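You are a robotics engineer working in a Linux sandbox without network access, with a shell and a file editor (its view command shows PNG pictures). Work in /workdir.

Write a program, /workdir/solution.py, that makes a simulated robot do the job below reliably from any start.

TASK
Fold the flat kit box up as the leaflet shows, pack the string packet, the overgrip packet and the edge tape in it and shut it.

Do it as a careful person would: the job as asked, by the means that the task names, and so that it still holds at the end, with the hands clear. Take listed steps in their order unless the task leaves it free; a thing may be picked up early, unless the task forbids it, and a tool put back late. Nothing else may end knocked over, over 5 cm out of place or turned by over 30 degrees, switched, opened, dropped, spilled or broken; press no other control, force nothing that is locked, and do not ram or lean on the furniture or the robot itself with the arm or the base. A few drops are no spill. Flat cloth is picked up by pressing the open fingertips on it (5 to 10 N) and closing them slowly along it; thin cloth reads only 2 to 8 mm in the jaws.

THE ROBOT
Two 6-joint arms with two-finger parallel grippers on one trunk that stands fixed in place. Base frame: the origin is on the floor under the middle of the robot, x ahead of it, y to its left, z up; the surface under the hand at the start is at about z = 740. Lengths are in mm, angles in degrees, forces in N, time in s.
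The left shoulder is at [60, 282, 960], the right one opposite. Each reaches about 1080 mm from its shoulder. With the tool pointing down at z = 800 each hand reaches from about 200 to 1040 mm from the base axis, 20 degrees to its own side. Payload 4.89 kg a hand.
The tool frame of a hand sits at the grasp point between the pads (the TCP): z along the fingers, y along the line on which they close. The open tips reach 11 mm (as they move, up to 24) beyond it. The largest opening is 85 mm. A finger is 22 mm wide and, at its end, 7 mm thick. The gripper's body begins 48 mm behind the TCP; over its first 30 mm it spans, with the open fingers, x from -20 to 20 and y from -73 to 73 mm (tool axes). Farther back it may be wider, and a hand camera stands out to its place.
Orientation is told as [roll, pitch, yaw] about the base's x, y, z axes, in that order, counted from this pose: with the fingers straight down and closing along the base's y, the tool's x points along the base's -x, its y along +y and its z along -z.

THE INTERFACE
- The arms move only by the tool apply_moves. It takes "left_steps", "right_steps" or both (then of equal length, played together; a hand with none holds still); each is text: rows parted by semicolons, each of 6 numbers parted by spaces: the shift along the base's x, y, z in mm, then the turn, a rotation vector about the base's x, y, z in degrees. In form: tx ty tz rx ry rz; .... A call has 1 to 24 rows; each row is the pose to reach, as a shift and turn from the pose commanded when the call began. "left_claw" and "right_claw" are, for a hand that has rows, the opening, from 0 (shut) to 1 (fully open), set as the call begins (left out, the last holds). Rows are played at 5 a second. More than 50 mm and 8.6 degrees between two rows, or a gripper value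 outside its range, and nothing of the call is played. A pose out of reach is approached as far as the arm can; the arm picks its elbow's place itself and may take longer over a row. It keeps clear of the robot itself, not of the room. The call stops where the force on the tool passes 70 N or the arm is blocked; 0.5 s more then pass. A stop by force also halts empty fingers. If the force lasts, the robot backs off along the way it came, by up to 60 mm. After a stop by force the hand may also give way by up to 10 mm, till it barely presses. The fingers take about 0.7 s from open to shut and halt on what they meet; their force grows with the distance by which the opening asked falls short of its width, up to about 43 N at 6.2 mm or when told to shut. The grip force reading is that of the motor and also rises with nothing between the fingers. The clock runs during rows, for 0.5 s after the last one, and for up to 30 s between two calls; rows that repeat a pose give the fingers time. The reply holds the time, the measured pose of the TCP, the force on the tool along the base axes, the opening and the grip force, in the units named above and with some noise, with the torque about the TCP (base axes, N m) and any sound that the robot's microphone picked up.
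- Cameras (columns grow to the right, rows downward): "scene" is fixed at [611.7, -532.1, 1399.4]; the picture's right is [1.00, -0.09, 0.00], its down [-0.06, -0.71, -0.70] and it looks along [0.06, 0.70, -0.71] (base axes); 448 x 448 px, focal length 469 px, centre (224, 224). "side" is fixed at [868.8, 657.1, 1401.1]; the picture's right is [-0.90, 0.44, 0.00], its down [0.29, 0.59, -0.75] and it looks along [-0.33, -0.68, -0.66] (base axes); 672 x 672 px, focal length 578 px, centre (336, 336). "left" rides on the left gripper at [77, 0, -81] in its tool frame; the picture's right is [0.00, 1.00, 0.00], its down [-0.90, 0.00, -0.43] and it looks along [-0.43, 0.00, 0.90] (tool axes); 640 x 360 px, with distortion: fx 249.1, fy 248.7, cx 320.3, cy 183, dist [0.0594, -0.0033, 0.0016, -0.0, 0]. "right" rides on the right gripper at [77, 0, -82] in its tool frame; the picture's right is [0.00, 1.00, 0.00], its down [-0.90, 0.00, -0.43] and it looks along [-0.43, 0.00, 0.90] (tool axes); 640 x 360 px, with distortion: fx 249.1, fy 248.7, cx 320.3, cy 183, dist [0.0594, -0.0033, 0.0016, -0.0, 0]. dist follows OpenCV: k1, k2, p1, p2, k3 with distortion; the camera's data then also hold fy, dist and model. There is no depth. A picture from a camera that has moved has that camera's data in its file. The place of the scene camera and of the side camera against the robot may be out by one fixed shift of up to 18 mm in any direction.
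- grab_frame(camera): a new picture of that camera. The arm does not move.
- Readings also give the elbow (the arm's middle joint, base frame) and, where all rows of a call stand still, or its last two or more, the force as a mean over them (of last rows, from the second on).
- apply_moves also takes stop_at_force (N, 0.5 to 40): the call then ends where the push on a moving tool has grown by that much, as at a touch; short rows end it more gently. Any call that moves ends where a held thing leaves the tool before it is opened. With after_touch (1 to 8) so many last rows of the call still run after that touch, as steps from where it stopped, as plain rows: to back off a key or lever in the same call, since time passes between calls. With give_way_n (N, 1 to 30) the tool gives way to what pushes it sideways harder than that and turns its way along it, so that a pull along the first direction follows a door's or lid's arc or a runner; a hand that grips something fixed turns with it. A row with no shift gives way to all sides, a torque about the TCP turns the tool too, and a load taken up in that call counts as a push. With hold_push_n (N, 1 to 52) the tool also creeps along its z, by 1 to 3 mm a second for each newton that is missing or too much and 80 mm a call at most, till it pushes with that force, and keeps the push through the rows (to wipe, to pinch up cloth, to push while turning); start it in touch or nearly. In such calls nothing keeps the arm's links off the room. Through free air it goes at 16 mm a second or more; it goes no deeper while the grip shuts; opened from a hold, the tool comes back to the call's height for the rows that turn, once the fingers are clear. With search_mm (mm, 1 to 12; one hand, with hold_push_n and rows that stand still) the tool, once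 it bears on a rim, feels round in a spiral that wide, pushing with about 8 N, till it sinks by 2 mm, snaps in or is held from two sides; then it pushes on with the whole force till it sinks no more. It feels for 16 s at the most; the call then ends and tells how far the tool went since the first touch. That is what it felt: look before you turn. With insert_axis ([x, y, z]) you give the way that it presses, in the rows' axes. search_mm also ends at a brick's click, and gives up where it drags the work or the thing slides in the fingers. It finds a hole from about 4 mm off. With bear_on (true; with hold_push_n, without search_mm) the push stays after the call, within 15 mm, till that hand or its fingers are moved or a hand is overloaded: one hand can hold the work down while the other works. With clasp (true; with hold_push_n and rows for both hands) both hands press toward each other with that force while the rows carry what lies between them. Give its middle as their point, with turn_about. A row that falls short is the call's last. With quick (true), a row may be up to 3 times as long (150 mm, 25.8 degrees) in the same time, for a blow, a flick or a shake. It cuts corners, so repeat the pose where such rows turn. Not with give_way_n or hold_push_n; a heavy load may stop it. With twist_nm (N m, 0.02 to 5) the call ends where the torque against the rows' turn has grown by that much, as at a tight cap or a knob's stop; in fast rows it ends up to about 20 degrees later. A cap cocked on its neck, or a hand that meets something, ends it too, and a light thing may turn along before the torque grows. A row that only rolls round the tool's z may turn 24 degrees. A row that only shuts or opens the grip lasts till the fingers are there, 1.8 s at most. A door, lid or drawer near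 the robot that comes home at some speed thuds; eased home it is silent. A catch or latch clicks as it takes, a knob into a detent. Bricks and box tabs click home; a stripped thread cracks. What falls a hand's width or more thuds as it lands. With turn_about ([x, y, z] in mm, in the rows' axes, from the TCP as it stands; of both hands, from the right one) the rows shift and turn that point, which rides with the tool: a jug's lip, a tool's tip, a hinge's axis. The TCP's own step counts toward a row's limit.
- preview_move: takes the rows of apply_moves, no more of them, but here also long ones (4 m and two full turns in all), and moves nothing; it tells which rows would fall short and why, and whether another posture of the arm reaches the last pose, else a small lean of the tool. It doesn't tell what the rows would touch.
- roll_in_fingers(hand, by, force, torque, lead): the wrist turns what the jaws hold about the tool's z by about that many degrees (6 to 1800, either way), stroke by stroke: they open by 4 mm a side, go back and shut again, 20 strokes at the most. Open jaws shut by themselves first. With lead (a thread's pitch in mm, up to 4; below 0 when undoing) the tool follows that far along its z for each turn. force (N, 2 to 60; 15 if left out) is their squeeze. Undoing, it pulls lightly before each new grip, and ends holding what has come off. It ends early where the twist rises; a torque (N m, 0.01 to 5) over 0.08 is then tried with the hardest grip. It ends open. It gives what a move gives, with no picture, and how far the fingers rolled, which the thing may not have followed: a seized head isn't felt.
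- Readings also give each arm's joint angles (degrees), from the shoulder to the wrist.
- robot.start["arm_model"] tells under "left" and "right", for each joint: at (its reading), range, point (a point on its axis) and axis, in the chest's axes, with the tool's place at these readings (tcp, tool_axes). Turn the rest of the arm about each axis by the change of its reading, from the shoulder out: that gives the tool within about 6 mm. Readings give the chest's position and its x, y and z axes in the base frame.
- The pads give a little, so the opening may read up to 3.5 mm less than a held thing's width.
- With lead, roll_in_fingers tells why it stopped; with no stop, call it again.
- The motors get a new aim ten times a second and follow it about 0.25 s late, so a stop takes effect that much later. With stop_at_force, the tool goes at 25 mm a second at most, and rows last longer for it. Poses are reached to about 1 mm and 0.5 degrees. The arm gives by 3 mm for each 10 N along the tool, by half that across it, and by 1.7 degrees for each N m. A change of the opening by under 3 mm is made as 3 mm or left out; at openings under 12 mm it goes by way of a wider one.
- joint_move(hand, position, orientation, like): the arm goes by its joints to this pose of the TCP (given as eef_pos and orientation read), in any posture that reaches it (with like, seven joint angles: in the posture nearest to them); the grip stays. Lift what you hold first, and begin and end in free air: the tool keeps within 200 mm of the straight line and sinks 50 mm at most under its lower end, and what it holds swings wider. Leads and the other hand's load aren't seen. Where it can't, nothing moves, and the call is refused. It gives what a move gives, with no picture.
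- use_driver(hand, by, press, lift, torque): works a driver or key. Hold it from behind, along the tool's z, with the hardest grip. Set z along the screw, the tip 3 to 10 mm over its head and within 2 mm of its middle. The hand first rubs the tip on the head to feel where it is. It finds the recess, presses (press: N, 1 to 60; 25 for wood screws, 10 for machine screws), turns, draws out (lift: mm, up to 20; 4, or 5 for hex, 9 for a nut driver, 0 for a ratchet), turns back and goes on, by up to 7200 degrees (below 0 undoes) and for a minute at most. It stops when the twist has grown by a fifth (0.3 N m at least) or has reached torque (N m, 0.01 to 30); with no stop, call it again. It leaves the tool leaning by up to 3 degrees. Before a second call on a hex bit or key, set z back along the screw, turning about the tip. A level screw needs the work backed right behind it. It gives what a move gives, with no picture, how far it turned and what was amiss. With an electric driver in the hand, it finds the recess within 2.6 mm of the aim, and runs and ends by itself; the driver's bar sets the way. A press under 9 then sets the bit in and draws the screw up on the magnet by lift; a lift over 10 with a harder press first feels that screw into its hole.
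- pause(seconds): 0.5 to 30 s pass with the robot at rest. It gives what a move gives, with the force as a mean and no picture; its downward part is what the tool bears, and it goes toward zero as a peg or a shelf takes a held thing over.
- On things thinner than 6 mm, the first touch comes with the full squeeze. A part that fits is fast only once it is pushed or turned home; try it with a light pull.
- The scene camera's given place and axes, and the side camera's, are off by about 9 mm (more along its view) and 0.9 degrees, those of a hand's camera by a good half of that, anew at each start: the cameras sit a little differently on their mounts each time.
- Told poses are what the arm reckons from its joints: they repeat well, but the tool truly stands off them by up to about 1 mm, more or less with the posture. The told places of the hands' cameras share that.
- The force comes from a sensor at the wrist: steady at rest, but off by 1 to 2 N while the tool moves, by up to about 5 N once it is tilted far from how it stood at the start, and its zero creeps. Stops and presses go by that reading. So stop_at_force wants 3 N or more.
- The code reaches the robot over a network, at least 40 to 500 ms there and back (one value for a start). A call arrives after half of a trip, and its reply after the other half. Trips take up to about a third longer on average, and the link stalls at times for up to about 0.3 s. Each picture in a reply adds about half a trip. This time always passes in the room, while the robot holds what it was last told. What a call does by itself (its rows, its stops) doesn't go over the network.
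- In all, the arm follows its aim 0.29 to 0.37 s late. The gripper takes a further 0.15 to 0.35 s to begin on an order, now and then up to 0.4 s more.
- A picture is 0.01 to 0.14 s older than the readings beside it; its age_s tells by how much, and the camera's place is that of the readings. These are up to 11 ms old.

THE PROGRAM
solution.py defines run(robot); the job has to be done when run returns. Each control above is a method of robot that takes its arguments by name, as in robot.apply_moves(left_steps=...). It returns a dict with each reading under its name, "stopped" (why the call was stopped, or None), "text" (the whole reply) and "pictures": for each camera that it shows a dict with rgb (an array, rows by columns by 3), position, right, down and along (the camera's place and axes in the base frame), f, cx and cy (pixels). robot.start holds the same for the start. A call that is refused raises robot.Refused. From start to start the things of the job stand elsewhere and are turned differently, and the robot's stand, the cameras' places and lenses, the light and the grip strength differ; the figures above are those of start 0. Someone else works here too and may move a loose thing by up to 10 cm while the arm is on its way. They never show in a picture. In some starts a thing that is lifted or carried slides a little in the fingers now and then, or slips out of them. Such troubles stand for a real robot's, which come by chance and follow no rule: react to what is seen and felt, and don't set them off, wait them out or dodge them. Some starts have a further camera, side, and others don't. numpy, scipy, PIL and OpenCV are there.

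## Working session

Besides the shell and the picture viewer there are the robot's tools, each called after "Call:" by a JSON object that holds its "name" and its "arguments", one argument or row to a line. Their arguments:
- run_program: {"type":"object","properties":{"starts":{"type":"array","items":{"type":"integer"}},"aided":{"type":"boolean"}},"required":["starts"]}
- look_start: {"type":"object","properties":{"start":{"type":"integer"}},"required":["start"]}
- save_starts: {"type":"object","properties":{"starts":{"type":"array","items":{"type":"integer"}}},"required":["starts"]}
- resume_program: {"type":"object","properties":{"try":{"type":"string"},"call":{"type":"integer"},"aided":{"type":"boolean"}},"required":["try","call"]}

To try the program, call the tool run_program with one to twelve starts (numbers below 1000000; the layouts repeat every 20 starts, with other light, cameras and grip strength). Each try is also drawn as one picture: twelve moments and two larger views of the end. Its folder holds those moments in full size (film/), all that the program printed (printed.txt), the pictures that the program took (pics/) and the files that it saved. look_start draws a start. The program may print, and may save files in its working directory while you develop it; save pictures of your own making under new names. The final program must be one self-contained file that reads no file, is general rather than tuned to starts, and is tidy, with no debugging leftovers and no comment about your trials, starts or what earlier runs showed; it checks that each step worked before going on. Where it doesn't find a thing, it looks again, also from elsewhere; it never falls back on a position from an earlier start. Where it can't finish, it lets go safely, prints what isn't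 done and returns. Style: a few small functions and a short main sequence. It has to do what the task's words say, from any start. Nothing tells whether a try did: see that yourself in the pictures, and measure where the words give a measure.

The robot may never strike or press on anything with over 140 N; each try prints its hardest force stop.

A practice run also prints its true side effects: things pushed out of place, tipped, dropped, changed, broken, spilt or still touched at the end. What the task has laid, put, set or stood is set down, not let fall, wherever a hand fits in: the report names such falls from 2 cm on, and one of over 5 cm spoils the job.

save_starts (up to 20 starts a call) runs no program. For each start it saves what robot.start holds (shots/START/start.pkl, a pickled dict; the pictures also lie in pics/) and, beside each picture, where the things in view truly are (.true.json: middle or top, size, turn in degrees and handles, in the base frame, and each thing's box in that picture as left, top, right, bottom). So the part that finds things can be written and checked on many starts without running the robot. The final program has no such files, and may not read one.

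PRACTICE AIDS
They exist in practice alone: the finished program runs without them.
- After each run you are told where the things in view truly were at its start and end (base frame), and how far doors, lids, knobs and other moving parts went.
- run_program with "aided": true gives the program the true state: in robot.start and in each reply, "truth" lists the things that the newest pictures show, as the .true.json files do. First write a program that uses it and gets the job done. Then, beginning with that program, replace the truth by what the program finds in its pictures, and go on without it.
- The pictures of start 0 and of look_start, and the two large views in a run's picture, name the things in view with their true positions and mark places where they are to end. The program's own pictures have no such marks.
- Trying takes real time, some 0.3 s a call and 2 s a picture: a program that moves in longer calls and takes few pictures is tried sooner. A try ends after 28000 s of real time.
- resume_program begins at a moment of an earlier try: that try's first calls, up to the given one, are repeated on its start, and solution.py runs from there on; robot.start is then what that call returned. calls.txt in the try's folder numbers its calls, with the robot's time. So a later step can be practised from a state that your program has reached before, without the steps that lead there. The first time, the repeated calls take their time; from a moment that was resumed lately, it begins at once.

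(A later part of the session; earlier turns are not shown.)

```bash
cd /workdir && cat mk3 && wc -l src/*.py && cat src/a_motion.py src/b_vision.py
```

```text
#!/bin/bash
cd /workdir; ./mk2 src/a_motion.py src/b_vision.py src/c_steps.py src/d_job.py "$@"
  197 src/a_motion.py
  307 src/b_vision.py
  312 src/c_steps.py
  272 src/d_job.py
 1088 total
"""Fold the flat kit box, pack the two packets and the edge tape in it and shut it.

Places on the box are given in its own frame, in mm: u runs from the front wall to the
lid, v to the left, z up from the table, and the origin is the middle of the floor.
"""
from collections import namedtuple
from contextlib import suppress

import cv2
import numpy as np
from scipy.optimize import least_squares
from scipy.spatial import ConvexHull
from scipy.spatial.transform import Rotation

TABLE = 740.0
X, Y, Z = np.eye(3)
DOWN = np.diag([-1.0, 1.0, -1.0])
HANDS = ("left", "right")
SIGN = {"left": 1, "right": -1}
OTHER = {"left": "right", "right": "left"}
BEAR = dict(bear_on=True, insert_axis=[0, 0, -1])


class Failed(Exception):
    """A step did not go as it should."""


# ---------------------------------------------------------------- geometry

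def vec(*values):
    return np.array(values, float)


def turn(axis, degrees):
    return Rotation.from_rotvec(axis * degrees, degrees=True).as_matrix()


def lean(towards, degrees, spin=0):
    """Hand attitude: spun about the vertical, then its body tipped towards a direction."""
    return turn(np.cross(Z, towards), degrees) @ turn(Z, spin)


def ray(level, degrees):
    """The level direction raised by an angle."""
    return np.cos(np.radians(degrees)) * level + np.sin(np.radians(degrees)) * Z


def tip_reach(jaws):
    """How far the fingertips stand beyond the TCP at this opening."""
    return np.interp(jaws, [20, 35, 50, 65, 75, 85], [24, 22.9, 20.7, 17.5, 14.6, 10.9])


def offset(start, end):
    """Shift and rotation vector (degrees) from one pose to another."""
    return end[0] - start[0], Rotation.from_matrix(end[1] @ start[1].T).as_rotvec(degrees=True)


class Frame:
    """A place and heading on the table."""

    def __init__(self, x, y, yaw):
        self.place = vec(x, y, yaw)

    @property
    def origin(self):
        return vec(*self.place[:2], TABLE)

    @property
    def axes(self):
        return turn(Z, self.place[2])

    def world(self, points):
        return self.origin + points @ self.axes.T

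    def local(self, point):
        return self.axes.T @ (point - self.origin)

    def pose(self, point, attitude=np.eye(3), jaws=0, pad=None, inset=0):
        """TCP pose that brings the fingertips' middle to a point.

        With `pad`, a direction, it is the lower edge of the pad on that side instead;
        with `inset` it is the spot that far up from the tips.
        """
        tool = self.axes @ attitude @ DOWN
        tcp = self.origin + self.axes @ point - (tip_reach(jaws) - inset) * tool[:, 2]
        if pad is not None:
            tcp -= np.sign(tool[:, 1] @ self.axes @ pad) * jaws / 2 * tool[:, 1]
        return tcp, tool


# ---------------------------------------------------------------- arms

class Arms:
    """Moves the hands through absolute poses and keeps the newest readings."""

    def __init__(self, robot):
        self.robot = robot
        self.reading = robot.start
        self.clicks = 0
        self.carrier = None
        self.aim = {}
        self.sync(*HANDS)

    def pose(self, hand):
        angles = self.reading[hand + "_orientation"]
        tool = Rotation.from_euler("xyz", angles, degrees=True).as_matrix() @ DOWN
        return np.array(self.reading[hand + "_eef_pos"], float), tool

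    def force(self, hand):
        return np.array(self.reading[hand + "_ft_force"], float)

    def jaws(self, hand):
        return self.reading[hand + "_width"]

    def height(self, hand):
        """How high the fingertips are above the table."""
        point, tool = self.pose(hand)
        return point[2] + tip_reach(self.jaws(hand)) * tool[2, 2] - TABLE

    def sync(self, *hands):
        """Count further moves from where the hands really are."""
        for hand in hands:
            self.aim[hand] = self.pose(hand)

    def rows(self, paths, step):
        """Cut the paths, played together, into rows that the robot accepts."""
        rows = {hand: [self.aim[hand]] for hand in paths}
        for goals in zip(*paths.values()):
            legs = {hand: offset(rows[hand][-1], goal) for hand, goal in zip(paths, goals)}
            count = max(max(np.linalg.norm(shift) / step, np.linalg.norm(twist) / 8)
                        for shift, twist in legs.values())
            count = max(1, int(np.ceil(count - 1e-6)))
            for hand, (shift, twist) in legs.items():
                point, tool = rows[hand][-1]
                rows[hand] += [(point + shift * t, turn(twist, t) @ tool)
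                               for t in np.arange(1, count + 1) / count]
        return {hand: poses[1:] for hand, poses in rows.items()}

    def move(self, paths, step=40, rest=1, jaws=None, **options):
        """Play a path for each hand given. True if a touch that was asked for ended it."""
        rows = self.rows({hand: path + path[-1:] * rest for hand, path in paths.items()}, step)
        if jaws is not None:
            options.update({hand + "_claw": float(np.clip(jaws / 85, 0, 1)) for hand in paths})
        for first in range(0, len(rows[next(iter(rows))]), 24):
            part = {hand: poses[first:first + 24] for hand, poses in rows.items()}
            steps = {hand + "_steps": ";".join(
                " ".join("%.2f" % value for value in np.concatenate(offset(self.aim[hand], pose)))
                for pose in poses) for hand, poses in part.items()}
            self.reading = self.robot.apply_moves(**steps, **options)
            self.clicks += self.reading["text"].partition("heard")[2].count("click")
            stopped = self.reading["stopped"]
            if not stopped:
                self.aim.update({hand: poses[-1] for hand, poses in part.items()})
                continue
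            self.sync(*HANDS)
            if "left the tool" in stopped:
                if self.carrier in paths:
                    self.carrier = None
                    raise Failed("it slipped out of the fingers")
                return self.move({hand: path[-1:] for hand, path in paths.items()}, step, rest, **options)
            if "stop_at_force" not in options:
                raise Failed(stopped)
            return True
        return False

    def go(self, hand, *poses, **options):
        return self.move({hand: list(poses)}, **options)

    def shift(self, hand, by, **options):
        point, tool = self.aim[hand]
        return self.go(hand, (point + by, tool), **options)

    def travel(self, poses, jaws=None):
        """Bring the hands to poses in free air and make sure that they got there."""
        self.move({hand: [pose] for hand, pose in poses.items()}, jaws=jaws, rest=2)
        self.sync(*poses)
        for hand, pose in poses.items():
            if np.linalg.norm(self.aim[hand][0] - pose[0]) > 8:
                raise Failed("the %s hand fell short of its place" % hand)

    def touch_down(self, hand, depth, **options):
        """Lower the hand gently till it touches; False if it felt nothing."""
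        return self.shift(hand, -depth * Z, step=2, rest=0, stop_at_force=3, **options)

    def lift(self, hand, height=75):
        """Ease the hand off what it bears on and take it straight up."""
        self.shift(hand, 20 * Z, step=7)
        self.sync(hand)
        self.shift(hand, (height - 20) * Z, rest=0)

    def release(self, hand, jaws):
        """Open the fingers to this width and take the hand up."""
        self.shift(hand, 0 * Z, jaws=jaws, rest=3)
        self.sync(hand)
        self.shift(hand, 70 * Z, step=18, rest=0)


# ---------------------------------------------------------------- the things

Panel = namedtuple("Panel", "parent out hinge corners")
Colour = namedtuple("Colour", "hue least spread")


def prism(outline, height):
    return np.array([(u, v, z) for u, v in outline for z in (0, height)], float)


def both_sides(*outline):
    return [(u, side * v) for u, v in outline for side in (1, -1)]


def blank():
    """The panels as they lie in the flat blank: each hinges on its parent, `hinge` mm along `out`."""
    panels = {
        "floor": (None, X, 0, both_sides((-69, 96.5), (69, 96.5))),
        "front wall": ("floor", -X, 69, both_sides((-68, 97.5), (-113, 97.5))),
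        "wall top": ("front wall", -X, 112, both_sides((-111, 93.5), (-119.5, 93.5))),
        "inner wall": ("wall top", -X, 118.7, both_sides((-118, 93.5), (-159, 91))),
        "back wall": ("floor", X, 69, both_sides((68, 96), (113, 96))),
        "lid": ("back wall", X, 112.2, both_sides((111, 92), (241, 92))),
        "flap": ("lid", X, 240.3, both_sides((239.5, 87), (274.5, 75))),
    }
    for hand, side in SIGN.items():
        for name, parent, out, hinge, outline in (
            ("side", "floor", side * Y, 96.5, [(-66, 95.5), (66, 95.5), (66, 139.2), (-66, 139.2)]),
            ("front ear", hand + " side", -X, 65.8, [(-65, 98.5), (-120.5, 98.5), (-120.5, 127), (-101, 137.5), (-65, 137.5)]),
            ("back ear", hand + " side", X, 65.8, [(65, 98.5), (116.5, 98.5), (116.5, 127), (97, 137.5), (65, 137.5)]),
            ("wing", "lid", side * Y, 92, [(118.5, 91), (121, 100), (134.5, 115), (157, 126.5), (220, 126.5), (233, 91)]),
            ("tab", "inner wall", -X, 159, [(-158, 36), (-162, 38), (-162, 68), (-158, 70)]),
        ):
            panels[hand + " " + name] = parent, out, hinge, [(u, side * v) for u, v in outline]
    return {name: Panel(*panel[:3], prism(panel[3], 3)) for name, panel in panels.items()}


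PANELS = blank()


class Box(Frame):
    """The kit box: its place and the angle of every crease."""

    colour = Colour(hue=58, least=0.12, spread=0.12)

    def __init__(self, x, y, yaw):
        super().__init__(x, y, yaw)
        self.angles = dict.fromkeys(PANELS, 0.0)

    def loose(self):
        """The crease that a touch can shift for good, with its angle: the back wall, once it is raised."""
        return {name: angle for name, angle in self.angles.items() if name == "back wall" and angle}

    def contains(self, point):
        return np.all(np.abs(self.local(point)[:2]) < (70, 97))

    def adjoins(self, point):
        return np.all(np.abs(self.local(point)[:2] - (80, 0)) < (190, 150))

    def solids(self):
        """The corners of each panel in the box's frame."""
        placed = {None: (np.eye(3), 0 * Z)}
        for name, panel in PANELS.items():
            rotation, shift = placed[panel.parent]
            bend = turn(np.cross(panel.out, Z), self.angles[name])
            pivot = panel.hinge * panel.out + 1.5 * Z
            placed[name] = rotation @ bend, shift + rotation @ (pivot - bend @ pivot)
        return [panel.corners @ placed[name][0].T + placed[name][1] for name, panel in PANELS.items()]


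class Item(Frame):
    """A thing to pack: a packet, or a roll if it is as long as wide. `slot` is its v in the box."""

    def __init__(self, name, colour, size, slot):
        super().__init__(0, 0, 0)
        self.name, self.colour, self.slot = name, colour, vec(8, slot, 0)
        self.length, self.width, self.height = size
        self.round = self.length == self.width


def kit():
    return [Item("string packet", Colour(218, 0.15, 0.3), (85, 52, 17), 53),
            Item("overgrip packet", Colour(3, 0.2, 0.2), (70, 46, 19), -56),
            Item("edge tape", Colour(83, 0.33, 0.08), (51, 51, 18), -3)]


# ---------------------------------------------------------------- seeing

class View:
    """A hand camera's picture, with its colours taken relative to the bare table.

    `mount` is the camera's error of place (mm) and attitude (degrees) in its own axes.
    """

    def __init__(self, picture, mount):
        self.mount = mount
        self.position = np.array(picture["position"], float)
        self.axes = np.array([picture["right"], picture["down"], picture["along"]], float)
        self.focus, self.centre = vec(picture["f"], picture["fy"]), vec(picture["cx"], picture["cy"])
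        lens = np.array([[self.focus[0], 0, self.centre[0]], [0, self.focus[1], self.centre[1]], Z])
        self.rgb = cv2.undistort(picture["rgb"], lens, np.array(picture["dist"], float)).astype(np.float32)
        smooth = cv2.GaussianBlur(self.rgb, (0, 0), 0.8)
        chroma = -np.diff(np.log(smooth + 4), axis=2)
        peak, blue = smooth.max(axis=2), smooth[..., 2]
        bare = (blue >= np.percentile(blue, 55)) & (np.abs(chroma).max(axis=2) < 0.3)
        if np.sum(bare & (peak < 250)) > 5000:
            bare &= peak < 250
        self.chroma = chroma - np.median(chroma[bare], axis=0)
        self.light = peak / np.percentile(peak, 80)
        self.masks = {}

    def camera(self):
        return self.position + self.mount[:3] @ self.axes, turn(self.mount[3:], 1) @ self.axes

    def project(self, points):
        position, axes = self.camera()
        seen = (points - position) @ axes.T
        return self.centre + self.focus * seen[..., :2] / np.maximum(seen[..., 2:], 1)

    def onto(self, pixels, height):
        """Where the pixels' rays meet the level this high above the table."""
        position, axes = self.camera()
        rays = np.c_[(pixels - self.centre) / self.focus, np.ones(len(pixels))] @ axes
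        return position + rays * (TABLE + height - position[2]) / np.minimum(rays[:, 2:], -0.01)

    def mask(self, colour):
        """1 where the picture has this colour, -1 where it plainly has not, else 0."""
        if colour not in self.masks:
            tint, off = np.moveaxis(self.chroma @ turn(Z, colour.hue)[:2, :2], 2, 0)
            own = (tint > colour.least) & (np.abs(off) < 0.05 + colour.spread * tint) & (self.light > 0.15)
            self.masks[colour] = own.astype(np.float32) - ((tint <= colour.least) & (self.light > 0.35))
        return self.masks[colour]


def sample(image, pixels):
    return cv2.remap(image, pixels.astype(np.float32), None, cv2.INTER_LINEAR)


def silhouette(view, thing):
    """Points on the outline of a thing in a view, as weights on its corners, and their normals."""
    solids = [view.project(thing.world(corners)) for corners in thing.solids()]
    hulls = [ConvexHull(pixels) for pixels in solids]
    corners, first, weights, normals = np.vstack(solids), 0, [], []
    for hull in hulls:
        for ends, line in zip(hull.simplices + first, hull.equations):
            count = min(60, int(np.linalg.norm(np.diff(corners[ends], axis=0)) / 5))
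            share = (np.arange(count) + 0.5) / max(count, 1)
            weights.append(np.zeros((count, len(corners))))
            weights[-1][:, ends] = np.stack([share, 1 - share], axis=1)
            normals.append(np.tile(line[:2], (count, 1)))
        first += len(hull.points)
    weights, normals = np.vstack(weights), np.vstack(normals)
    free = np.ones(len(weights), bool)
    for hull in hulls:
        for reach in (0.3, 6):
            outside = (weights @ corners + reach * normals) @ hull.equations[:, :2].T + hull.equations[:, 2]
            free &= outside.max(axis=1) > 0
    return weights[free], normals[free]


def find_edges(view, thing, reach):
    """Match the thing's outline to the nearest edges between its colour and the table."""
    weights, normals = silhouette(view, thing)
    pixels = weights @ view.project(thing.world(np.vstack(thing.solids())))
    steps = np.arange(-reach, reach + 1)
    inner, outer = (np.mean([sample(view.mask(thing.colour), pixels[:, None] + (steps + d)[:, None] * normals[:, None])
                             for d in band], axis=0) for band in ((-2, -3, -4), (2, 3, 4)))
    quality = np.minimum(inner, -outer) + 0.01 * (inner - outer) - 0.004 * np.abs(steps)
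    found = quality.max(axis=1) > 0.6
    weights, normals = weights[found], normals[found]
    pixels = pixels[found] + steps[quality[found].argmax(axis=1), None] * normals
    for _ in range(2 * found.any()):
        colours = sample(view.rgb, pixels[:, None] + np.arange(-3.5, 3.6, 0.5)[:, None] * normals[:, None])
        contrast = colours[:, :2].mean(axis=1) - colours[:, -2:].mean(axis=1)
        share = np.einsum("nkc,nc->nk", colours - colours[:, -2:].mean(axis=1, keepdims=True), contrast)
        share = np.clip(share / (np.sum(contrast ** 2, axis=1, keepdims=True) + 1), 0, 1)
        pixels = pixels + (share.sum(axis=1, keepdims=True) / 2 - 3.75) * normals
    return weights, normals, pixels


def matched(views, thing):
    """The share of the thing's outline that lies on an edge of its colour."""
    found = sum(len(find_edges(view, thing, 1)[0]) for view in views)
    return found / max(1, sum(len(silhouette(view, thing)[0]) for view in views))


def fit(views, thing, creases=(), mounts=()):
    """Lay the thing's outline on its edges by tuning its place, these creases and these camera mounts."""
    def apply(values):
        thing.place = values[:3].copy()
        if creases:
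            thing.angles.update(zip(creases, values[3:]))
        for mount, part in zip(mounts, values[3 + len(creases):].reshape(-1, 6)):
            mount[:] = part

    def errors(values):
        apply(values)
        corners = thing.world(np.vstack(thing.solids()))
        gaps = [np.sum((weights @ view.project(corners) - pixels) * normals, axis=1)
                for view, (weights, normals, pixels) in zip(views, edges)]
        return np.concatenate(gaps + [(values - start) / doubt])

    start = values = np.concatenate([thing.place, [thing.angles[name] for name in creases], *mounts])
    doubt = np.array([30] * 3 + [10] * len(creases) + [8, 8, 8, 1, 1, 1] * len(mounts))
    for reach in (20, 10, 5, 3):
        edges = [find_edges(view, thing, reach) for view in views]
        values = least_squares(errors, values, loss="cauchy", f_scale=reach / 4, x_scale=doubt, ftol=1e-4).x
        apply(values)


def cover(views, thing):
    """The pixels of the thing's colour within its outline, less those that plainly lack it."""
    total, solids = 0, [thing.world(corners) for corners in thing.solids()]
    for view in views:
        inside = np.zeros(view.light.shape, np.uint8)
        for corners in solids:
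            cv2.fillConvexPoly(inside, cv2.convexHull(view.project(corners).round().astype(np.int32)), 1)
        total += view.mask(thing.colour)[inside > 0].sum()
    return total


def search(views, thing, span, swing):
    """Move the thing to the place within `span` mm and `swing` degrees that covers its colour best."""
    solids, random = thing.solids(), np.random.default_rng(0)
    sizes = np.array([ConvexHull(corners).volume for corners in solids])
    points = np.vstack([random.dirichlet([0.3] * len(corners), int(1 + 400 * size / sizes.sum())) @ corners
                        for corners, size in zip(solids, sizes)])
    for count in (12, 4):
        shifts = np.stack(np.meshgrid(*[np.linspace(-span, span, 2 * count + 1)] * 2, 0), axis=-1).reshape(-1, 1, 3)
        best = []
        for yaw in thing.place[2] + np.linspace(-swing, swing, count + 1):
            placed = Frame(*thing.place[:2], yaw).world(points) + shifts
            score = sum(sample(view.mask(thing.colour), view.project(placed)).sum(axis=1) for view in views)
            best.append((score.max(), *(thing.place[:2] + shifts[score.argmax(), 0, :2]), yaw))
        thing.place = vec(*max(best)[1:])
        span, swing = span / count, 1.5 * swing / count


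def gauge(views, box, goal):
    """Find how far the creases have come towards their goal: first all together, then one by one."""
    def choose(choices, usual):
        def score(angles):
            box.angles.update(angles)
            return cover(views, box) - sum(abs(angles[name] - usual[name]) for name in angles)

        box.angles.update(max(choices, key=score))

    choose([{name: share * angle for name, angle in goal.items()} for share in np.linspace(0, 1, 11)], goal)
    for name in goal:
        choose([{name: angle} for angle in (box.angles[name], *range(-6, 127, 6))], dict(box.angles))


def patches(view, colour, level):
    """The outlines of the solid patches of a colour, taken to lie this high above the table."""
    mask = cv2.morphologyEx(np.uint8(view.mask(colour) > 0), cv2.MORPH_CLOSE, np.ones((5, 5)))
    for contour in cv2.findContours(mask, cv2.RETR_EXTERNAL, cv2.CHAIN_APPROX_SIMPLE)[0]:
        hull = cv2.convexHull(contour)
        if cv2.contourArea(contour) > max(100, 0.75 * cv2.contourArea(hull)):
            yield np.float32(view.onto(hull[:, 0], level)[:, :2])


def spot(views, item, floor=0):
    """Set the item on a patch of its colour that has its size; False if there is none.

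    A patch may take in side faces that look at the camera, so its far edges place the item.
    """
    size, found = vec(item.length, item.width), []
    for view in views:
        eye = view.camera()[0] - TABLE * Z
        for outline in patches(view, item.colour, floor + item.height):
            _, sides, angle = cv2.minAreaRect(outline)
            if cv2.contourArea(outline) < (0.7 if item.round else 0.85) * sides[0] * sides[1]:
                continue
            for yaw in (angle, angle + 90):
                axes = turn(Z, yaw)[:2, :2]
                spread = (outline - eye[:2]) @ axes
                low, high = spread.min(axis=0), spread.max(axis=0)
                flank = item.height * np.maximum(low, -high).clip(0) / eye[2]
                misfit = np.maximum(size - (high - low), high - low - size - flank - 2).max()
                middle = np.where(low > 0, high - size / 2, np.where(high < 0, low + size / 2, (low + high) / 2))
                if misfit < 7:
                    found.append((max(misfit, 0) + np.linalg.norm(middle) / 50, *(eye[:2] + axes @ middle), yaw))
    if found:
        item.place = vec(*min(found)[1:])
    return bool(found)


def glimpse(views, item, box):
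    """Set the item roughly on its colour in or against the box, however it has come to rest.

    Returns the height at which the views agree on its place, or 0 if it is not there.
    """
    found = []
    for level in range(10, 56, 3):
        seen = [sorted(patches(view, item.colour, level), key=cv2.contourArea) for view in views]
        seen = [[cv2.minAreaRect(outline)[0] for outline in outlines if cv2.contourArea(outline) > 400]
                for outlines in seen]
        seen = [[middle for middle in middles if box.adjoins(vec(*middle, TABLE))] for middles in seen]
        middles = [middles[-1] for middles in seen if middles]
        if middles:
            found.append((np.std(middles, axis=0).sum() + abs(level - 19) / 100, level, *np.mean(middles, axis=0)))
    if not found:
        return 0
    item.place = vec(*min(found)[2:], box.place[2])
    return min(found)[1]
```

```bash
cd /workdir && cat src/c_steps.py src/d_job.py
```

```text
# ---------------------------------------------------------------- folding

class Crease(namedtuple("Crease", "point out length")):
    """A point of a fold line, the way in which its panel lies when flat, the panel's length."""

    def at(self, degrees, radius, inward=0):
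        return self.point + radius * ray(self.out, degrees) + inward * ray(self.out, degrees + 90)


class Pad:
    """The outer pad of an open hand, facing a crease."""

    def __init__(self, job, hand, crease, spin, jaws, tilt):
        self.arms, self.box, self.hand = job.arms, job.box, hand
        self.crease, self.spin, self.jaws, self.tilt = crease, spin, jaws, tilt

    def pose(self, point, upright=0):
        attitude = lean(self.crease.out, self.tilt - upright, self.spin)
        return self.box.pose(point, attitude, self.jaws, self.crease.out)

    def go(self, *points, **options):
        self.arms.go(self.hand, *map(self.pose, points), **options)

    def hover(self, point):
        self.arms.travel({self.hand: self.pose(point)}, self.jaws)

    def force(self):
        return self.box.axes.T @ self.arms.force(self.hand)


def hold(job, hand, point, attitude, jaws, force):
    """Pin the box to the table with the fingertips, so that the other hand can work on it."""
    arms, box = job.arms, job.box
    arms.travel({hand: box.pose(vec(*point[:2], point[2] + 65), attitude, jaws)}, jaws)
    job.check_box(OTHER[hand])
    arms.go(hand, box.pose(point + 8 * Z, attitude, jaws), step=20)
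    if not arms.touch_down(hand, 18):
        raise Failed("nothing to bear on")
    arms.shift(hand, 0 * Z, rest=5, hold_push_n=force, **BEAR)
    arms.shift(hand, 0.17 * arms.force(hand) * [1, 1, 0], rest=3, hold_push_n=force, **BEAR)
    arms.sync(hand)


def hold_flat(job, hand, u, v, tilt=20, jaws=50, force=40):
    """Hold on a panel that lies on the table, leaning to the hand's own side."""
    side = SIGN[hand]
    hold(job, hand, vec(u, side * v, 3), lean(side * Y, tilt, -side * 90), jaws, force)


def meet_edge(pad, push):
    """Set the pad on the table beside a flat panel and push on its cut edge.

    Returns the radius and depth at which the pad is then aimed and the force's zero.
    """
    crease = pad.crease
    pad.go(crease.at(0, crease.length + 5, 4), step=20, rest=2)
    pad.arms.sync(pad.hand)
    zero, depth, radius = pad.force(), -2.5, crease.length - push / 4
    for _ in range(4):
        pad.go(crease.at(0, crease.length + 5, depth), step=3, rest=2)
        bearing = (pad.force() - zero)[2]
        if bearing > 3:
            break
        depth -= max(0.5, (4.5 - bearing) / 3)
    for _ in range(5):
        pad.go(crease.at(0, radius, depth), step=2.5, rest=2)
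        missing = push - (pad.force() - zero) @ crease.out
        if missing < 2:
            return radius, depth, zero
        radius -= min(3, missing / 3)
    raise Failed("the panel's edge was not felt")


def prise(pad, push, stages, follow=0):
    """Raise a flat panel by the pad's friction on its edge, far enough to leave it ajar."""
    crease, start = pad.crease, 0
    radius, depth, zero = meet_edge(pad, push)
    for end in stages:
        arc = [pad.pose(crease.at(t, radius, depth), min(0.3 * t, follow))
               for t in np.linspace(start, end, 6)[1:]]
        pad.arms.go(pad.hand, *arc, rest=2)
        felt = (pad.force() - zero) @ ray(crease.out, end)
        if felt < 3:
            raise Failed("the pad slid off the panel's edge")
        radius += np.clip(0.3 * (felt - push), -1.5, 1.5)
        start = end
    free = crease.length + 7
    pad.arms.go(pad.hand, pad.pose(crease.at(end, free - 2, depth), follow),
                pad.pose(crease.at(end - 23, free)), step=5)
    pad.arms.sync(pad.hand)


def swing(pad, to, aside=0 * Y):
    """Get under a panel that stands ajar and bend it past upright, against its springback."""
    crease, length = pad.crease, pad.crease.length

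    def behind(t):
        if t < 90:
            return crease.at(t, length - np.interp(t, [45, 80], [2.5, 0]), -1.5) - 8 * Z + aside
        return crease.at(t, length - np.interp(t, [90, 180], [8, 6]), -1.5) + aside

    angles = [np.degrees(np.arcsin(9 / length)), 25, 35, 45, 55, 65, 78, *np.linspace(90, to, 7)]
    pad.go(crease.at(0, length + 6, 10) + aside, crease.at(0, length + 6, -0.5) + aside, step=12, rest=0)
    pad.go(*map(behind, angles), step=7, rest=2)
    pad.go(*map(behind, np.linspace(to, 70, 7)[1:]), crease.at(70, length + 45) + aside, step=12, rest=0)


def fold_panel(job, name, pad, push, to, aside=0 * Y):
    pad.hover(pad.crease.at(0, pad.crease.length + 5, 70))
    if job.box.angles[name] < 14:
        prise(pad, push, (18, 45))
    swing(pad, to, aside)
    job.arms.lift(OTHER[pad.hand])


def fold_side(job, hand):
    side = SIGN[hand]
    hold_flat(job, OTHER[hand], 0, 42)
    crease = Crease(vec(0, side * 96.5, 1.5), side * Y, 43)
    fold_panel(job, hand + " side", Pad(job, hand, crease, 0, 50, 6), 14, 157)


def fold_wing(job, hand):
    side = SIGN[hand]
    hold_flat(job, OTHER[hand], 180, 42)
    crease = Crease(vec(188, side * 92, 1.5), side * Y, 34)
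    fold_panel(job, hand + " wing", Pad(job, hand, crease, 0, 50, 6), 15, 184)


def fold_flap(job, hand):
    """The flap is bent less than the wings: its spring against the front wall keeps the lid shut."""
    side = SIGN[hand]
    hold_flat(job, OTHER[hand], 160, 30, tilt=24, force=45)
    job.arms.go(hand, job.box.pose(vec(240, side * 70, 110), turn(Z, -side * 90)), rest=0)
    crease = Crease(vec(240.3, side * 12, 1.5), X, 34)
    fold_panel(job, "flap", Pad(job, hand, crease, -side * 90, 65, 4.5), 16, 135, side * 40 * Y)


def fold_ears(job, hand):
    """Sweep both ears of a side inward with the shut fingers, then set the side upright."""
    arms, box, side = job.arms, job.box, SIGN[hand]

    def finger(end, degrees, z=7, gap=0):
        cos, sin = np.cos(np.radians(degrees)), np.sin(np.radians(degrees))
        off = 11 * abs(sin) + 6 * abs(cos) + 1.5 + gap
        return box.pose(vec(end * (65.8 + 39 * cos + off * sin), side * (96.5 - 39 * sin + off * cos), z))

    hold_flat(job, OTHER[hand], 0, 25, tilt=22, jaws=40, force=25)
    for end in (-1, 1):
        arms.travel({hand: finger(end, -25, 70, gap=6)}, jaws=0)
        arms.go(hand, finger(end, -25, gap=6), step=15, rest=0)
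        arms.go(hand, *[finger(end, t) for t in (*range(0, 151, 15), 160, 168)], step=6)
        arms.go(hand, *[finger(end, t) for t in (150, 125, 100, 80, 62)], finger(end, 62, 70), step=14, rest=0)
    path = [box.pose(vec(0, side * v, z), lean(side * Y, 15))
            for v, z in ((130, 70), (130, 30), (103, 30), (125, 30), (130, 80))]
    arms.go(hand, *path[:2], step=25, rest=0)
    arms.go(hand, *path[2:], step=10, rest=0)
    arms.lift(OTHER[hand])


def raise_front(job, hand):
    """Curl the inner wall up from the table, then bring the front wall up from behind it."""
    arms, box, side = job.arms, job.box, SIGN[hand]
    pad = Pad(job, hand, Crease(vec(-114.5, 0, 1.5), -X, 44), -side * 90, 55, 6)
    arms.go(hand, box.pose(vec(-160, side * 60, 110), turn(Z, pad.spin)), rest=0)
    if box.angles["front wall"] + box.angles["inner wall"] < 25:
        pad.hover(pad.crease.at(0, 49, 70))
        prise(pad, 13, (15, 28, 82), follow=15)

    def finger(point):
        return box.pose(point, lean(-X, 22, pad.spin), inset=5)

    def arc(*steps):
        return [finger(vec(-69, side * 10, 1.5) + radius * ray(-X, t)) for t, radius in steps]

    arms.go(hand, finger(vec(-175, side * 10, 75)), rest=0)
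    arms.go(hand, finger(vec(-175, side * 10, 40)), jaws=0, rest=2)
    arms.go(hand, finger(vec(-165, side * 10, 9)), finger(vec(-150, side * 10, 9)),
            *arc((13, 68), (25, 62), (45, 60), (70, 62), (93, 65)), step=7)
    arms.go(hand, *arc((75, 70), (55, 85), (48, 105)), step=12)


def roll_front(job, hand):
    """Straddle the front wall and draw the inner wall over and down as the jaws narrow."""
    arms, box, side = job.arms, job.box, SIGN[hand]

    def on_inner_wall(wall, bend, jaws, radius, gap=0):
        heading = wall + bend
        attitude = lean(-X, np.interp(heading, [180, 225, 270], [25, 15, 0]))
        normal = ray(-X, heading - 90)
        point = (vec(-69, side * 52, 1.5) + 43 * ray(-X, wall) + 6.7 * ray(-X, wall + bend / 4)
                 + radius * ray(-X, heading) + (1.5 + gap) * normal)
        if normal @ attitude @ X < 0:
            point += 4 * normal - attitude @ vec(3, 0, 4)
        return box.pose(point, attitude @ turn(Z, -side * 90), jaws, X)

    bent = 100 if box.angles["wall top"] + box.angles["inner wall"] > 80 else 0
    point, tool = on_inner_wall(45, max(bent, 45), 48, 34, gap=15)
    arms.travel({hand: (point + 30 * Z, tool)}, jaws=48)
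    arms.go(hand, (point, tool), step=15, rest=0)
    arms.go(hand, *[on_inner_wall(wall, max(bent, bend), 48, radius) for wall, bend, radius in
                    ((55, 50, 35), (70, 56, 36), (78, 66, 36), (79, 80, 35), (79, 95, 34))], step=5)
    for wall, bend, jaws in ((80, 110, 43), (82, 125, 38), (84, 140, 31), (86, 152, 25), (88, 163, 19), (90, 172, 14)):
        arms.go(hand, on_inner_wall(wall, bend, jaws, 31), jaws=jaws, step=3, rest=2)
    arms.go(hand, box.pose(vec(-65, side * 52, 14), turn(Z, -side * 90)), jaws=11, step=3, rest=3)


def seat_tabs(job, hand):
    """While one hand's jaws guide the inner wall, the other presses its tabs into the slots."""
    arms, box, presser = job.arms, job.box, OTHER[hand]
    side, clicks = SIGN[presser], arms.clicks
    arms.lift(presser, 85)
    u = box.local(arms.pose(hand)[0])[0]

    def guide(z):
        return box.pose(vec(u - 1, -side * 52, z), turn(Z, side * 90))

    def press(z, inward=0):
        return box.pose(vec(u, side * 62, z), lean(X, inward) @ lean(side * Y, 14))

    arms.travel({presser: press(85)}, jaws=0)
    arms.go(presser, press(54), press(43), step=8, rest=2)
    arms.go(hand, guide(14), jaws=7, rest=3)
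    for z, lower in ((38, 12), (34, 10), (31, 8), (28, 7), (25, 6)):
        arms.move({presser: [press(z)], hand: [guide(lower)]}, step=3, rest=2)
        if arms.force(presser)[2] > (25 if arms.clicks > clicks + 1 else 50):
            break
    arms.go(presser, press(z - 2, inward=12), rest=3)
    arms.lift(presser, 90)


def fold_front(job, hand):
    hold_flat(job, OTHER[hand], 48, 10, tilt=17, jaws=32, force=45)
    if job.box.angles["front wall"] < 30:
        raise_front(job, hand)
    roll_front(job, hand)
    seat_tabs(job, hand)
    job.arms.release(hand, 25)


def draw_nearer(job, hand):
    """Slide the box onto the room that the front strip has left, to have the flap within reach."""
    arms, box, attitude = job.arms, job.box, turn(Z, -SIGN[hand] * 90)
    flap = box.world(vec(270, 0, 0))
    by = np.clip(np.hypot(flap[0] - 60, 420 - abs(flap[1])) - 880, 42, 90)
    arms.travel({hand: box.pose(vec(-65.5, 0, 90), attitude)}, jaws=35)
    job.check_box(OTHER[hand])
    arms.go(hand, box.pose(vec(-65.5, 0, 24), attitude), step=15, rest=0)
    arms.shift(hand, 0 * Z, jaws=6, rest=3)
    arms.shift(hand, -by * box.axes @ X, step=8)
    box.place[:2] -= by * box.axes[:2, 0]
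    arms.release(hand, 35)


def on_lid(wall, heading, radius, v, outward=0):
    """A point at the lid, for the back wall and the lid standing at these angles to the table."""
    return vec(69, v, 1.5) + 43.2 * ray(X, wall) + radius * ray(X, heading) + outward * ray(X, heading - 90)


def raise_back(job, hand):
    """Pinch the flap and carry the lid upright, which creases the back wall."""
    arms, box, side = job.arms, job.box, SIGN[hand]

    def pinch(t):
        tilt, bend = np.interp(t, [0, 20, 95], [0, 20, 35]), np.interp(t, [0, 20, 60, 95], [0, 8, 4, 0])
        point = on_lid(t - 0.75 * bend, t + 0.25 * bend, 128.1, side * 25) + 5.5 * ray(X, tilt + 90)
        return box.pose(point, lean(-X, tilt, -side * 90))

    hold_flat(job, OTHER[hand], -15, 35, tilt=24, jaws=40, force=25)
    point, tool = pinch(0)
    arms.travel({hand: (point + 70 * Z, tool)}, jaws=60)
    arms.go(hand, pinch(0), step=20, rest=0)
    arms.go(hand, pinch(0), jaws=0, rest=3)
    if not 1.5 < arms.jaws(hand) < 6:
        raise Failed("the flap is not between the fingers")
    arms.go(hand, *map(pinch, (*range(8, 89, 8), 92)), step=12)
    arms.go(hand, *map(pinch, (75, 60, 50)), step=15, rest=0)
    point, tool = pinch(41)
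    arms.go(hand, (point, box.axes @ lean(-X, 42, -side * 90) @ DOWN), pinch(41), step=12)
    arms.release(hand, 65)
    arms.lift(OTHER[hand])


def shut_lid(job, hand):
    """Push the lid over with one finger while the other one tucks the flap in behind the front wall."""
    arms, box, side, jaws = job.arms, job.box, SIGN[hand], 60
    pad = Pad(job, hand, Crease(vec(69, side * 40, 1.5), X, 171), -side * 90, jaws, 4.5)

    def astride(wall, slope, dip, back=None, tuck=0):
        if back is None:
            back = jaws * np.cos(np.radians(dip)) - 1.5 + tuck
        point = on_lid(wall, 180 - slope, 128.1 - back, side * 50, 1.5)
        return box.pose(point, lean(-X, dip - slope, pad.spin), jaws, X)

    hold(job, OTHER[hand], vec(-75, -side * 60, 45), lean(-X, 12) @ lean(-side * Y, 10), 0, 30)
    ajar = box.angles["back wall"]
    pad.hover(pad.crease.at(ajar + 15, 250))
    pad.go(pad.crease.at(ajar - 3, 215), pad.crease.at(ajar - 12, 187), step=20, rest=0)
    pad.go(*[pad.crease.at(t, 160) for t in np.linspace(ajar - 5, 85, 5)], step=15, rest=0)
    arms.go(hand, astride(90, 75, 62, 15), astride(90, 62, 38, 18), astride(90, 52, 19, 22),
            astride(89, 50, 18, 38), astride(87, 45, 22), astride(85, 35, 24, tuck=3), step=8)
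    zero = arms.force(hand)
    for pose in (astride(84, 26, 25, tuck=4), astride(83, 19, 25, tuck=4), astride(83, 13, 22, tuck=4),
                 astride(85, 8, 13, tuck=1), astride(88, 3, 0, 52), astride(89, 0, -5, 46), astride(89, -3, -7, 44),
                 astride(89, -5, -11, 44), astride(89, -7, -15, 44)):
        arms.go(hand, pose, step=8)
        if (arms.force(hand) - zero)[2] > 8:
            break
    arms.lift(hand)
    arms.lift(OTHER[hand])


# ---------------------------------------------------------------- packing

CARRY = 66


def surroundings(job):
    """Views of the box, then from one place after another beside it."""
    yield job.views
    table = Frame(*job.box.place[:2], 0)
    for ahead, aside, height in ((90, 270, 230), (0, 190, 290), (200, 280, 290), (60, 390, 290)):
        yield job.look({hand: table.pose(vec(ahead, SIGN[hand] * aside, height)) for hand in HANDS})


def sight(job, views, item):
    """Spot the item; at the box it may lean on a wall or be half hidden, and so look out of shape."""
    return spot(views, item) or spot(views, item, slack=30) and job.box.adjoins(item)


def hand_for(job, item):
    return "left" if job.box.local(item.origin)[1] > 0 else "right"


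def drag_clear(job, item):
    """Draw the item away from the wall under the shut fingertips, so that it lies flat and free."""
    arms, box, hand = job.arms, job.box, hand_for(job, item)
    side, inside, point = SIGN[hand], box.contains(item), box.local(item.origin) + 20 * Z
    attitude = lean(side * Y, 0 if inside else 25, -side * 90)
    arms.travel({hand: box.pose(point + 110 * attitude @ Z, attitude)}, jaws=0)
    arms.go(hand, box.pose(point + 60 * attitude @ Z, attitude), rest=0)
    arms.go(hand, box.pose(point - 22 * attitude @ Z, attitude), step=3, rest=0, stop_at_force=3)
    by = item.slot * 0.6 - point if inside else (side * 195 - point[1]) * Y
    arms.shift(hand, box.axes @ (by * [1, 1, 0]), step=4, hold_push_n=5, insert_axis=[0, 0, -1])
    arms.sync(hand)
    arms.lift(hand)


def grip_pose(job, hand, item, z, back=0):
    yaw = -SIGN[hand] * 90 if item.round else (item.place[2] - job.box.place[2] + 90) % 180 - 90
    return Frame(*item.place[:2], job.box.place[2] + yaw).pose(vec(-back, 0, z), jaws=item.width)


def find_item(job, item):
    """Look for the item till a close look shows it lying still; returns the hand that is over it."""
    for views in surroundings(job):
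        if not sight(job, views, item):
            continue
        hand = hand_for(job, item)
        with suppress(Failed):
            job.arms.travel({hand: grip_pose(job, hand, item, 190), OTHER[hand]: job.post(OTHER[hand])}, jaws=85)
            for back in (0, 45, 0, 90):
                before = item.origin
                job.arms.travel({hand: grip_pose(job, hand, item, 95, back)})
                if sight(job, [job.view(hand)], item) and np.linalg.norm(item.origin - before) < 15:
                    return hand
        job.let_go()
    raise Failed("the %s is nowhere to be seen" % item.name)


def take(job, hand, item):
    """Grip the item across its width and lift it over the height of the walls."""
    arms, in_box = job.arms, job.box.contains(item)

    def grip(z):
        return grip_pose(job, hand, item, z)

    arms.go(hand, grip(CARRY), jaws=item.width + (7 if in_box else 22), rest=3)
    arms.go(hand, grip(11 if in_box else 6), step=5, stop_at_force=6)
    if arms.height(hand) > (35 if in_box else 15):
        raise Failed("the fingers came down on something")
    arms.shift(hand, 0 * Z, jaws=item.width - 5, rest=4)
    if arms.jaws(hand) < item.width - 3.5:
        raise Failed("the %s is not between the fingers" % item.name)
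    arms.carrier = hand
    arms.go(hand, grip(CARRY), step=15, rest=0)


def stow(job, hand, item):
    """Carry the item over the side, clear of the lid, and set it down in its slot by feel."""
    arms, box = job.arms, job.box
    attitude = turn(Z, -SIGN[hand] * 90 * item.round)

    def over(point, z, nudge=0):
        return box.pose(point + attitude @ vec(nudge, 0, z), attitude, item.width)

    beside = vec(item.slot[0], np.clip(box.local(item.origin)[1], -180, 180), 0)
    arms.go(hand, over(beside, CARRY), over(item.slot, CARRY), step=25, rest=2)
    if job.box_moved(OTHER[hand]):
        arms.go(hand, over(item.slot, CARRY), step=25, rest=2)
    for nudge in (0, 4, -4, 8, -8):
        arms.go(hand, over(item.slot, CARRY if nudge == 0 else height + 8, nudge), step=5, rest=0)
        arms.go(hand, over(item.slot, 4, nudge), step=3.5, rest=0, stop_at_force=4)
        height = arms.height(hand)
        if height < 21:
            break
    arms.carrier = None
    arms.release(hand, item.width + 6)
    if height > 21:
        raise Failed("the %s rests on something" % item.name)


def pack(job, item):
    if sight(job, job.views, item) and job.box.adjoins(item) and not (item.round and job.box.contains(item)):
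        drag_clear(job, item)
        job.survey({})
    hand = find_item(job, item)
    take(job, hand, item)
    stow(job, hand, item)


def is_packed(job, item):
    """Seen in its slot, which is clear of where the wings and the flap come down."""
    if not spot(job.views, item, floor=3):
        return False
    askew = 0 if item.round else (item.place[2] - job.box.place[2] + 90) % 180 - 90
    return abs(askew) < 10 and np.all(np.abs(job.box.local(item.origin) - item.slot)[:2] < (14, 8))


# ---------------------------------------------------------------- the job

class Job:
    """The arms, what is known of the box and the cameras, and the ways of looking."""

    def __init__(self, robot):
        self.robot, self.arms = robot, Arms(robot)
        self.mounts = {hand: np.zeros(6) for hand in HANDS}
        self.box = None
        self.views = []

    def view(self, hand):
        return View(self.robot.grab_frame(camera=hand)["pictures"][hand], self.mounts[hand])

    def look(self, poses):
        self.arms.travel(poses, jaws=85)
        return [self.view(hand) for hand in poses]

    def post(self, hand):
        """The pose from which a hand's camera sees the whole box."""
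        side = SIGN[hand]
        return self.box.pose(vec(50, side * 110, 190), lean(side * Y, 20, -side * 90), 85)

    def find_box(self):
        """Find the flat blank and use it, seen from three sides, to true up both cameras."""
        for ahead, aside in ((480, 130), (560, 200), (420, 260), (640, 130)):
            views = self.look({hand: Frame(ahead, SIGN[hand] * aside, 0).pose(290 * Z, jaws=85) for hand in HANDS})
            self.box = box = Box(ahead + 60, 0, 0)
            search(views, box, 220, 60)
            fit(views, box, mounts=list(self.mounts.values()))
            if matched(views, box) < 0.3:
                continue
            views += self.look({hand: box.pose(vec(0, SIGN[hand] * 115, 190), lean(X, 10, SIGN[hand] * 20), 85)
                                for hand in HANDS})
            self.views = self.look({hand: self.post(hand) for hand in HANDS})
            fit(views + self.views, box, mounts=list(self.mounts.values()))
            if min(matched(views[:2], box), matched(views[2:], box), matched(self.views, box)) > 0.35:
                return
            self.mounts = {hand: np.zeros(6) for hand in HANDS}
        raise Failed("the flat box is nowhere to be seen")

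    def survey(self, goal):
        """Look at the box from both sides for its place and for the creases that have this goal."""
        box, before, goal = self.box, dict(self.box.angles), {**self.box.loose(), **goal}
        for retry in range(4):
            place = box.place.copy()
            self.views = views = self.look({hand: self.post(hand) for hand in HANDS})
            for span, angles in ((0, goal), (130, goal), (130, before), (260, before)):
                box.place = place.copy()
                box.angles.update(angles)
                if span:
                    search(views, box, span, 40)
                fit(views, box)
                gauge(views, box, goal)
                fit(views, box, list(goal))
                if matched(views, box) > 0.55:
                    break
            else:
                box.place = place + 60 * turn(Z, 120 * retry) @ X
                continue
            if np.linalg.norm(box.place - place) < 25:
                return
        raise Failed("the box is lost from sight")

    def box_moved(self, hand):
        """Whether the box has left its place, by one look from a hand at its post; if so, follow it."""
        views, place = [self.view(hand)], self.box.place.copy()
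        fit(views, self.box, list(self.box.loose()))
        if matched(views, self.box) < 0.4:
            gauge(views, self.box, self.box.loose())
            search(views, self.box, 130, 40)
            fit(views, self.box, list(self.box.loose()))
        if np.linalg.norm(self.box.place - place) > 4:
            return True
        self.box.place = place
        return False

    def check_box(self, hand):
        if self.box_moved(hand):
            raise Failed("the box has been moved")

    def let_go(self):
        """Set down what is carried, loosen any grip and take the hands up, the one that holds down last."""
        arms = self.arms
        arms.sync(*HANDS)
        hand, arms.carrier = arms.carrier, None
        if hand:
            arms.touch_down(hand, arms.height(hand) - 4)
        for hand in sorted(HANDS, key=lambda hand: arms.force(hand)[2]):
            height = arms.height(hand)
            if height < 160:
                if arms.force(hand)[2] < 15:
                    arms.shift(hand, 0 * Z, jaws=arms.jaws(hand) + 10, rest=3)
                arms.sync(hand)
                arms.lift(hand, 190 - height)


Step = namedtuple("Step", "name action subject goal check", defaults=[lambda job, subject: True])


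def is_shut(job, hand):
    return job.box.angles["back wall"] + job.box.angles["lid"] > 174


def plan(box):
    """The steps, each with the angles at which its creases should come to rest."""
    x, y, yaw = box.place
    front_hand = "left" if yaw < np.degrees(np.arctan2(y, x)) / 2 else "right"
    lid_hand = "left" if box.world(240 * X)[1] > 0 else "right"
    front = {"front wall": 89, "wall top": 79, "inner wall": 100, "left side": 88, "right side": 88}
    shut = {"back wall": 87, "lid": 91, "flap": 88, "left wing": 90, "right wing": 90}
    return [
        *[Step("raise the %s side" % hand, fold_side, hand, {hand + " side": 77}) for hand in HANDS],
        *[Step("fold the %s ears in" % hand, fold_ears, hand, {hand + " front ear": 87, hand + " back ear": 87})
          for hand in HANDS],
        Step("roll the front wall and lock its tabs", fold_front, front_hand, front),
        Step("draw the box nearer", draw_nearer, lid_hand, {}),
        *[Step("fold the %s wing" % hand, fold_wing, hand, {hand + " wing": 93}) for hand in HANDS],
        Step("fold the flap", fold_flap, lid_hand, {"flap": 65}),
        Step("raise the back wall", raise_back, lid_hand, {"back wall": 35}),
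        *[Step("pack the " + item.name, pack, item, {}, is_packed) for item in kit()],
        Step("shut the lid", shut_lid, lid_hand, shut, is_shut),
    ]


def carry_out(job, step):
    """Do a step, and do it again while the cameras show that it has not worked."""
    for _ in range(4):
        try:
            step.action(job, step.subject)
            smooth = True
        except Failed as trouble:
            print("Trouble with '%s': %s" % (step.name, trouble))
            job.let_go()
            smooth = False
        job.survey(step.goal)
        folded = all(job.box.angles[name] > 0.7 * angle for name, angle in step.goal.items())
        if (smooth or step.goal) and folded and step.check(job, step.subject):
            return
    raise Failed("could not " + step.name)


def run(robot):
    job, steps = Job(robot), None
    try:
        job.find_box()
        steps = plan(job.box)
        while steps:
            carry_out(job, steps[0])
            steps.pop(0)
        print("The box is folded, packed and shut.")
    except (Failed, robot.Refused) as trouble:
        print("Giving up: %s. Not done: %s." % (trouble, "; ".join(s.name for s in steps) if steps else "all of it"))
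        with suppress(Failed, robot.Refused):
            job.let_go()
```

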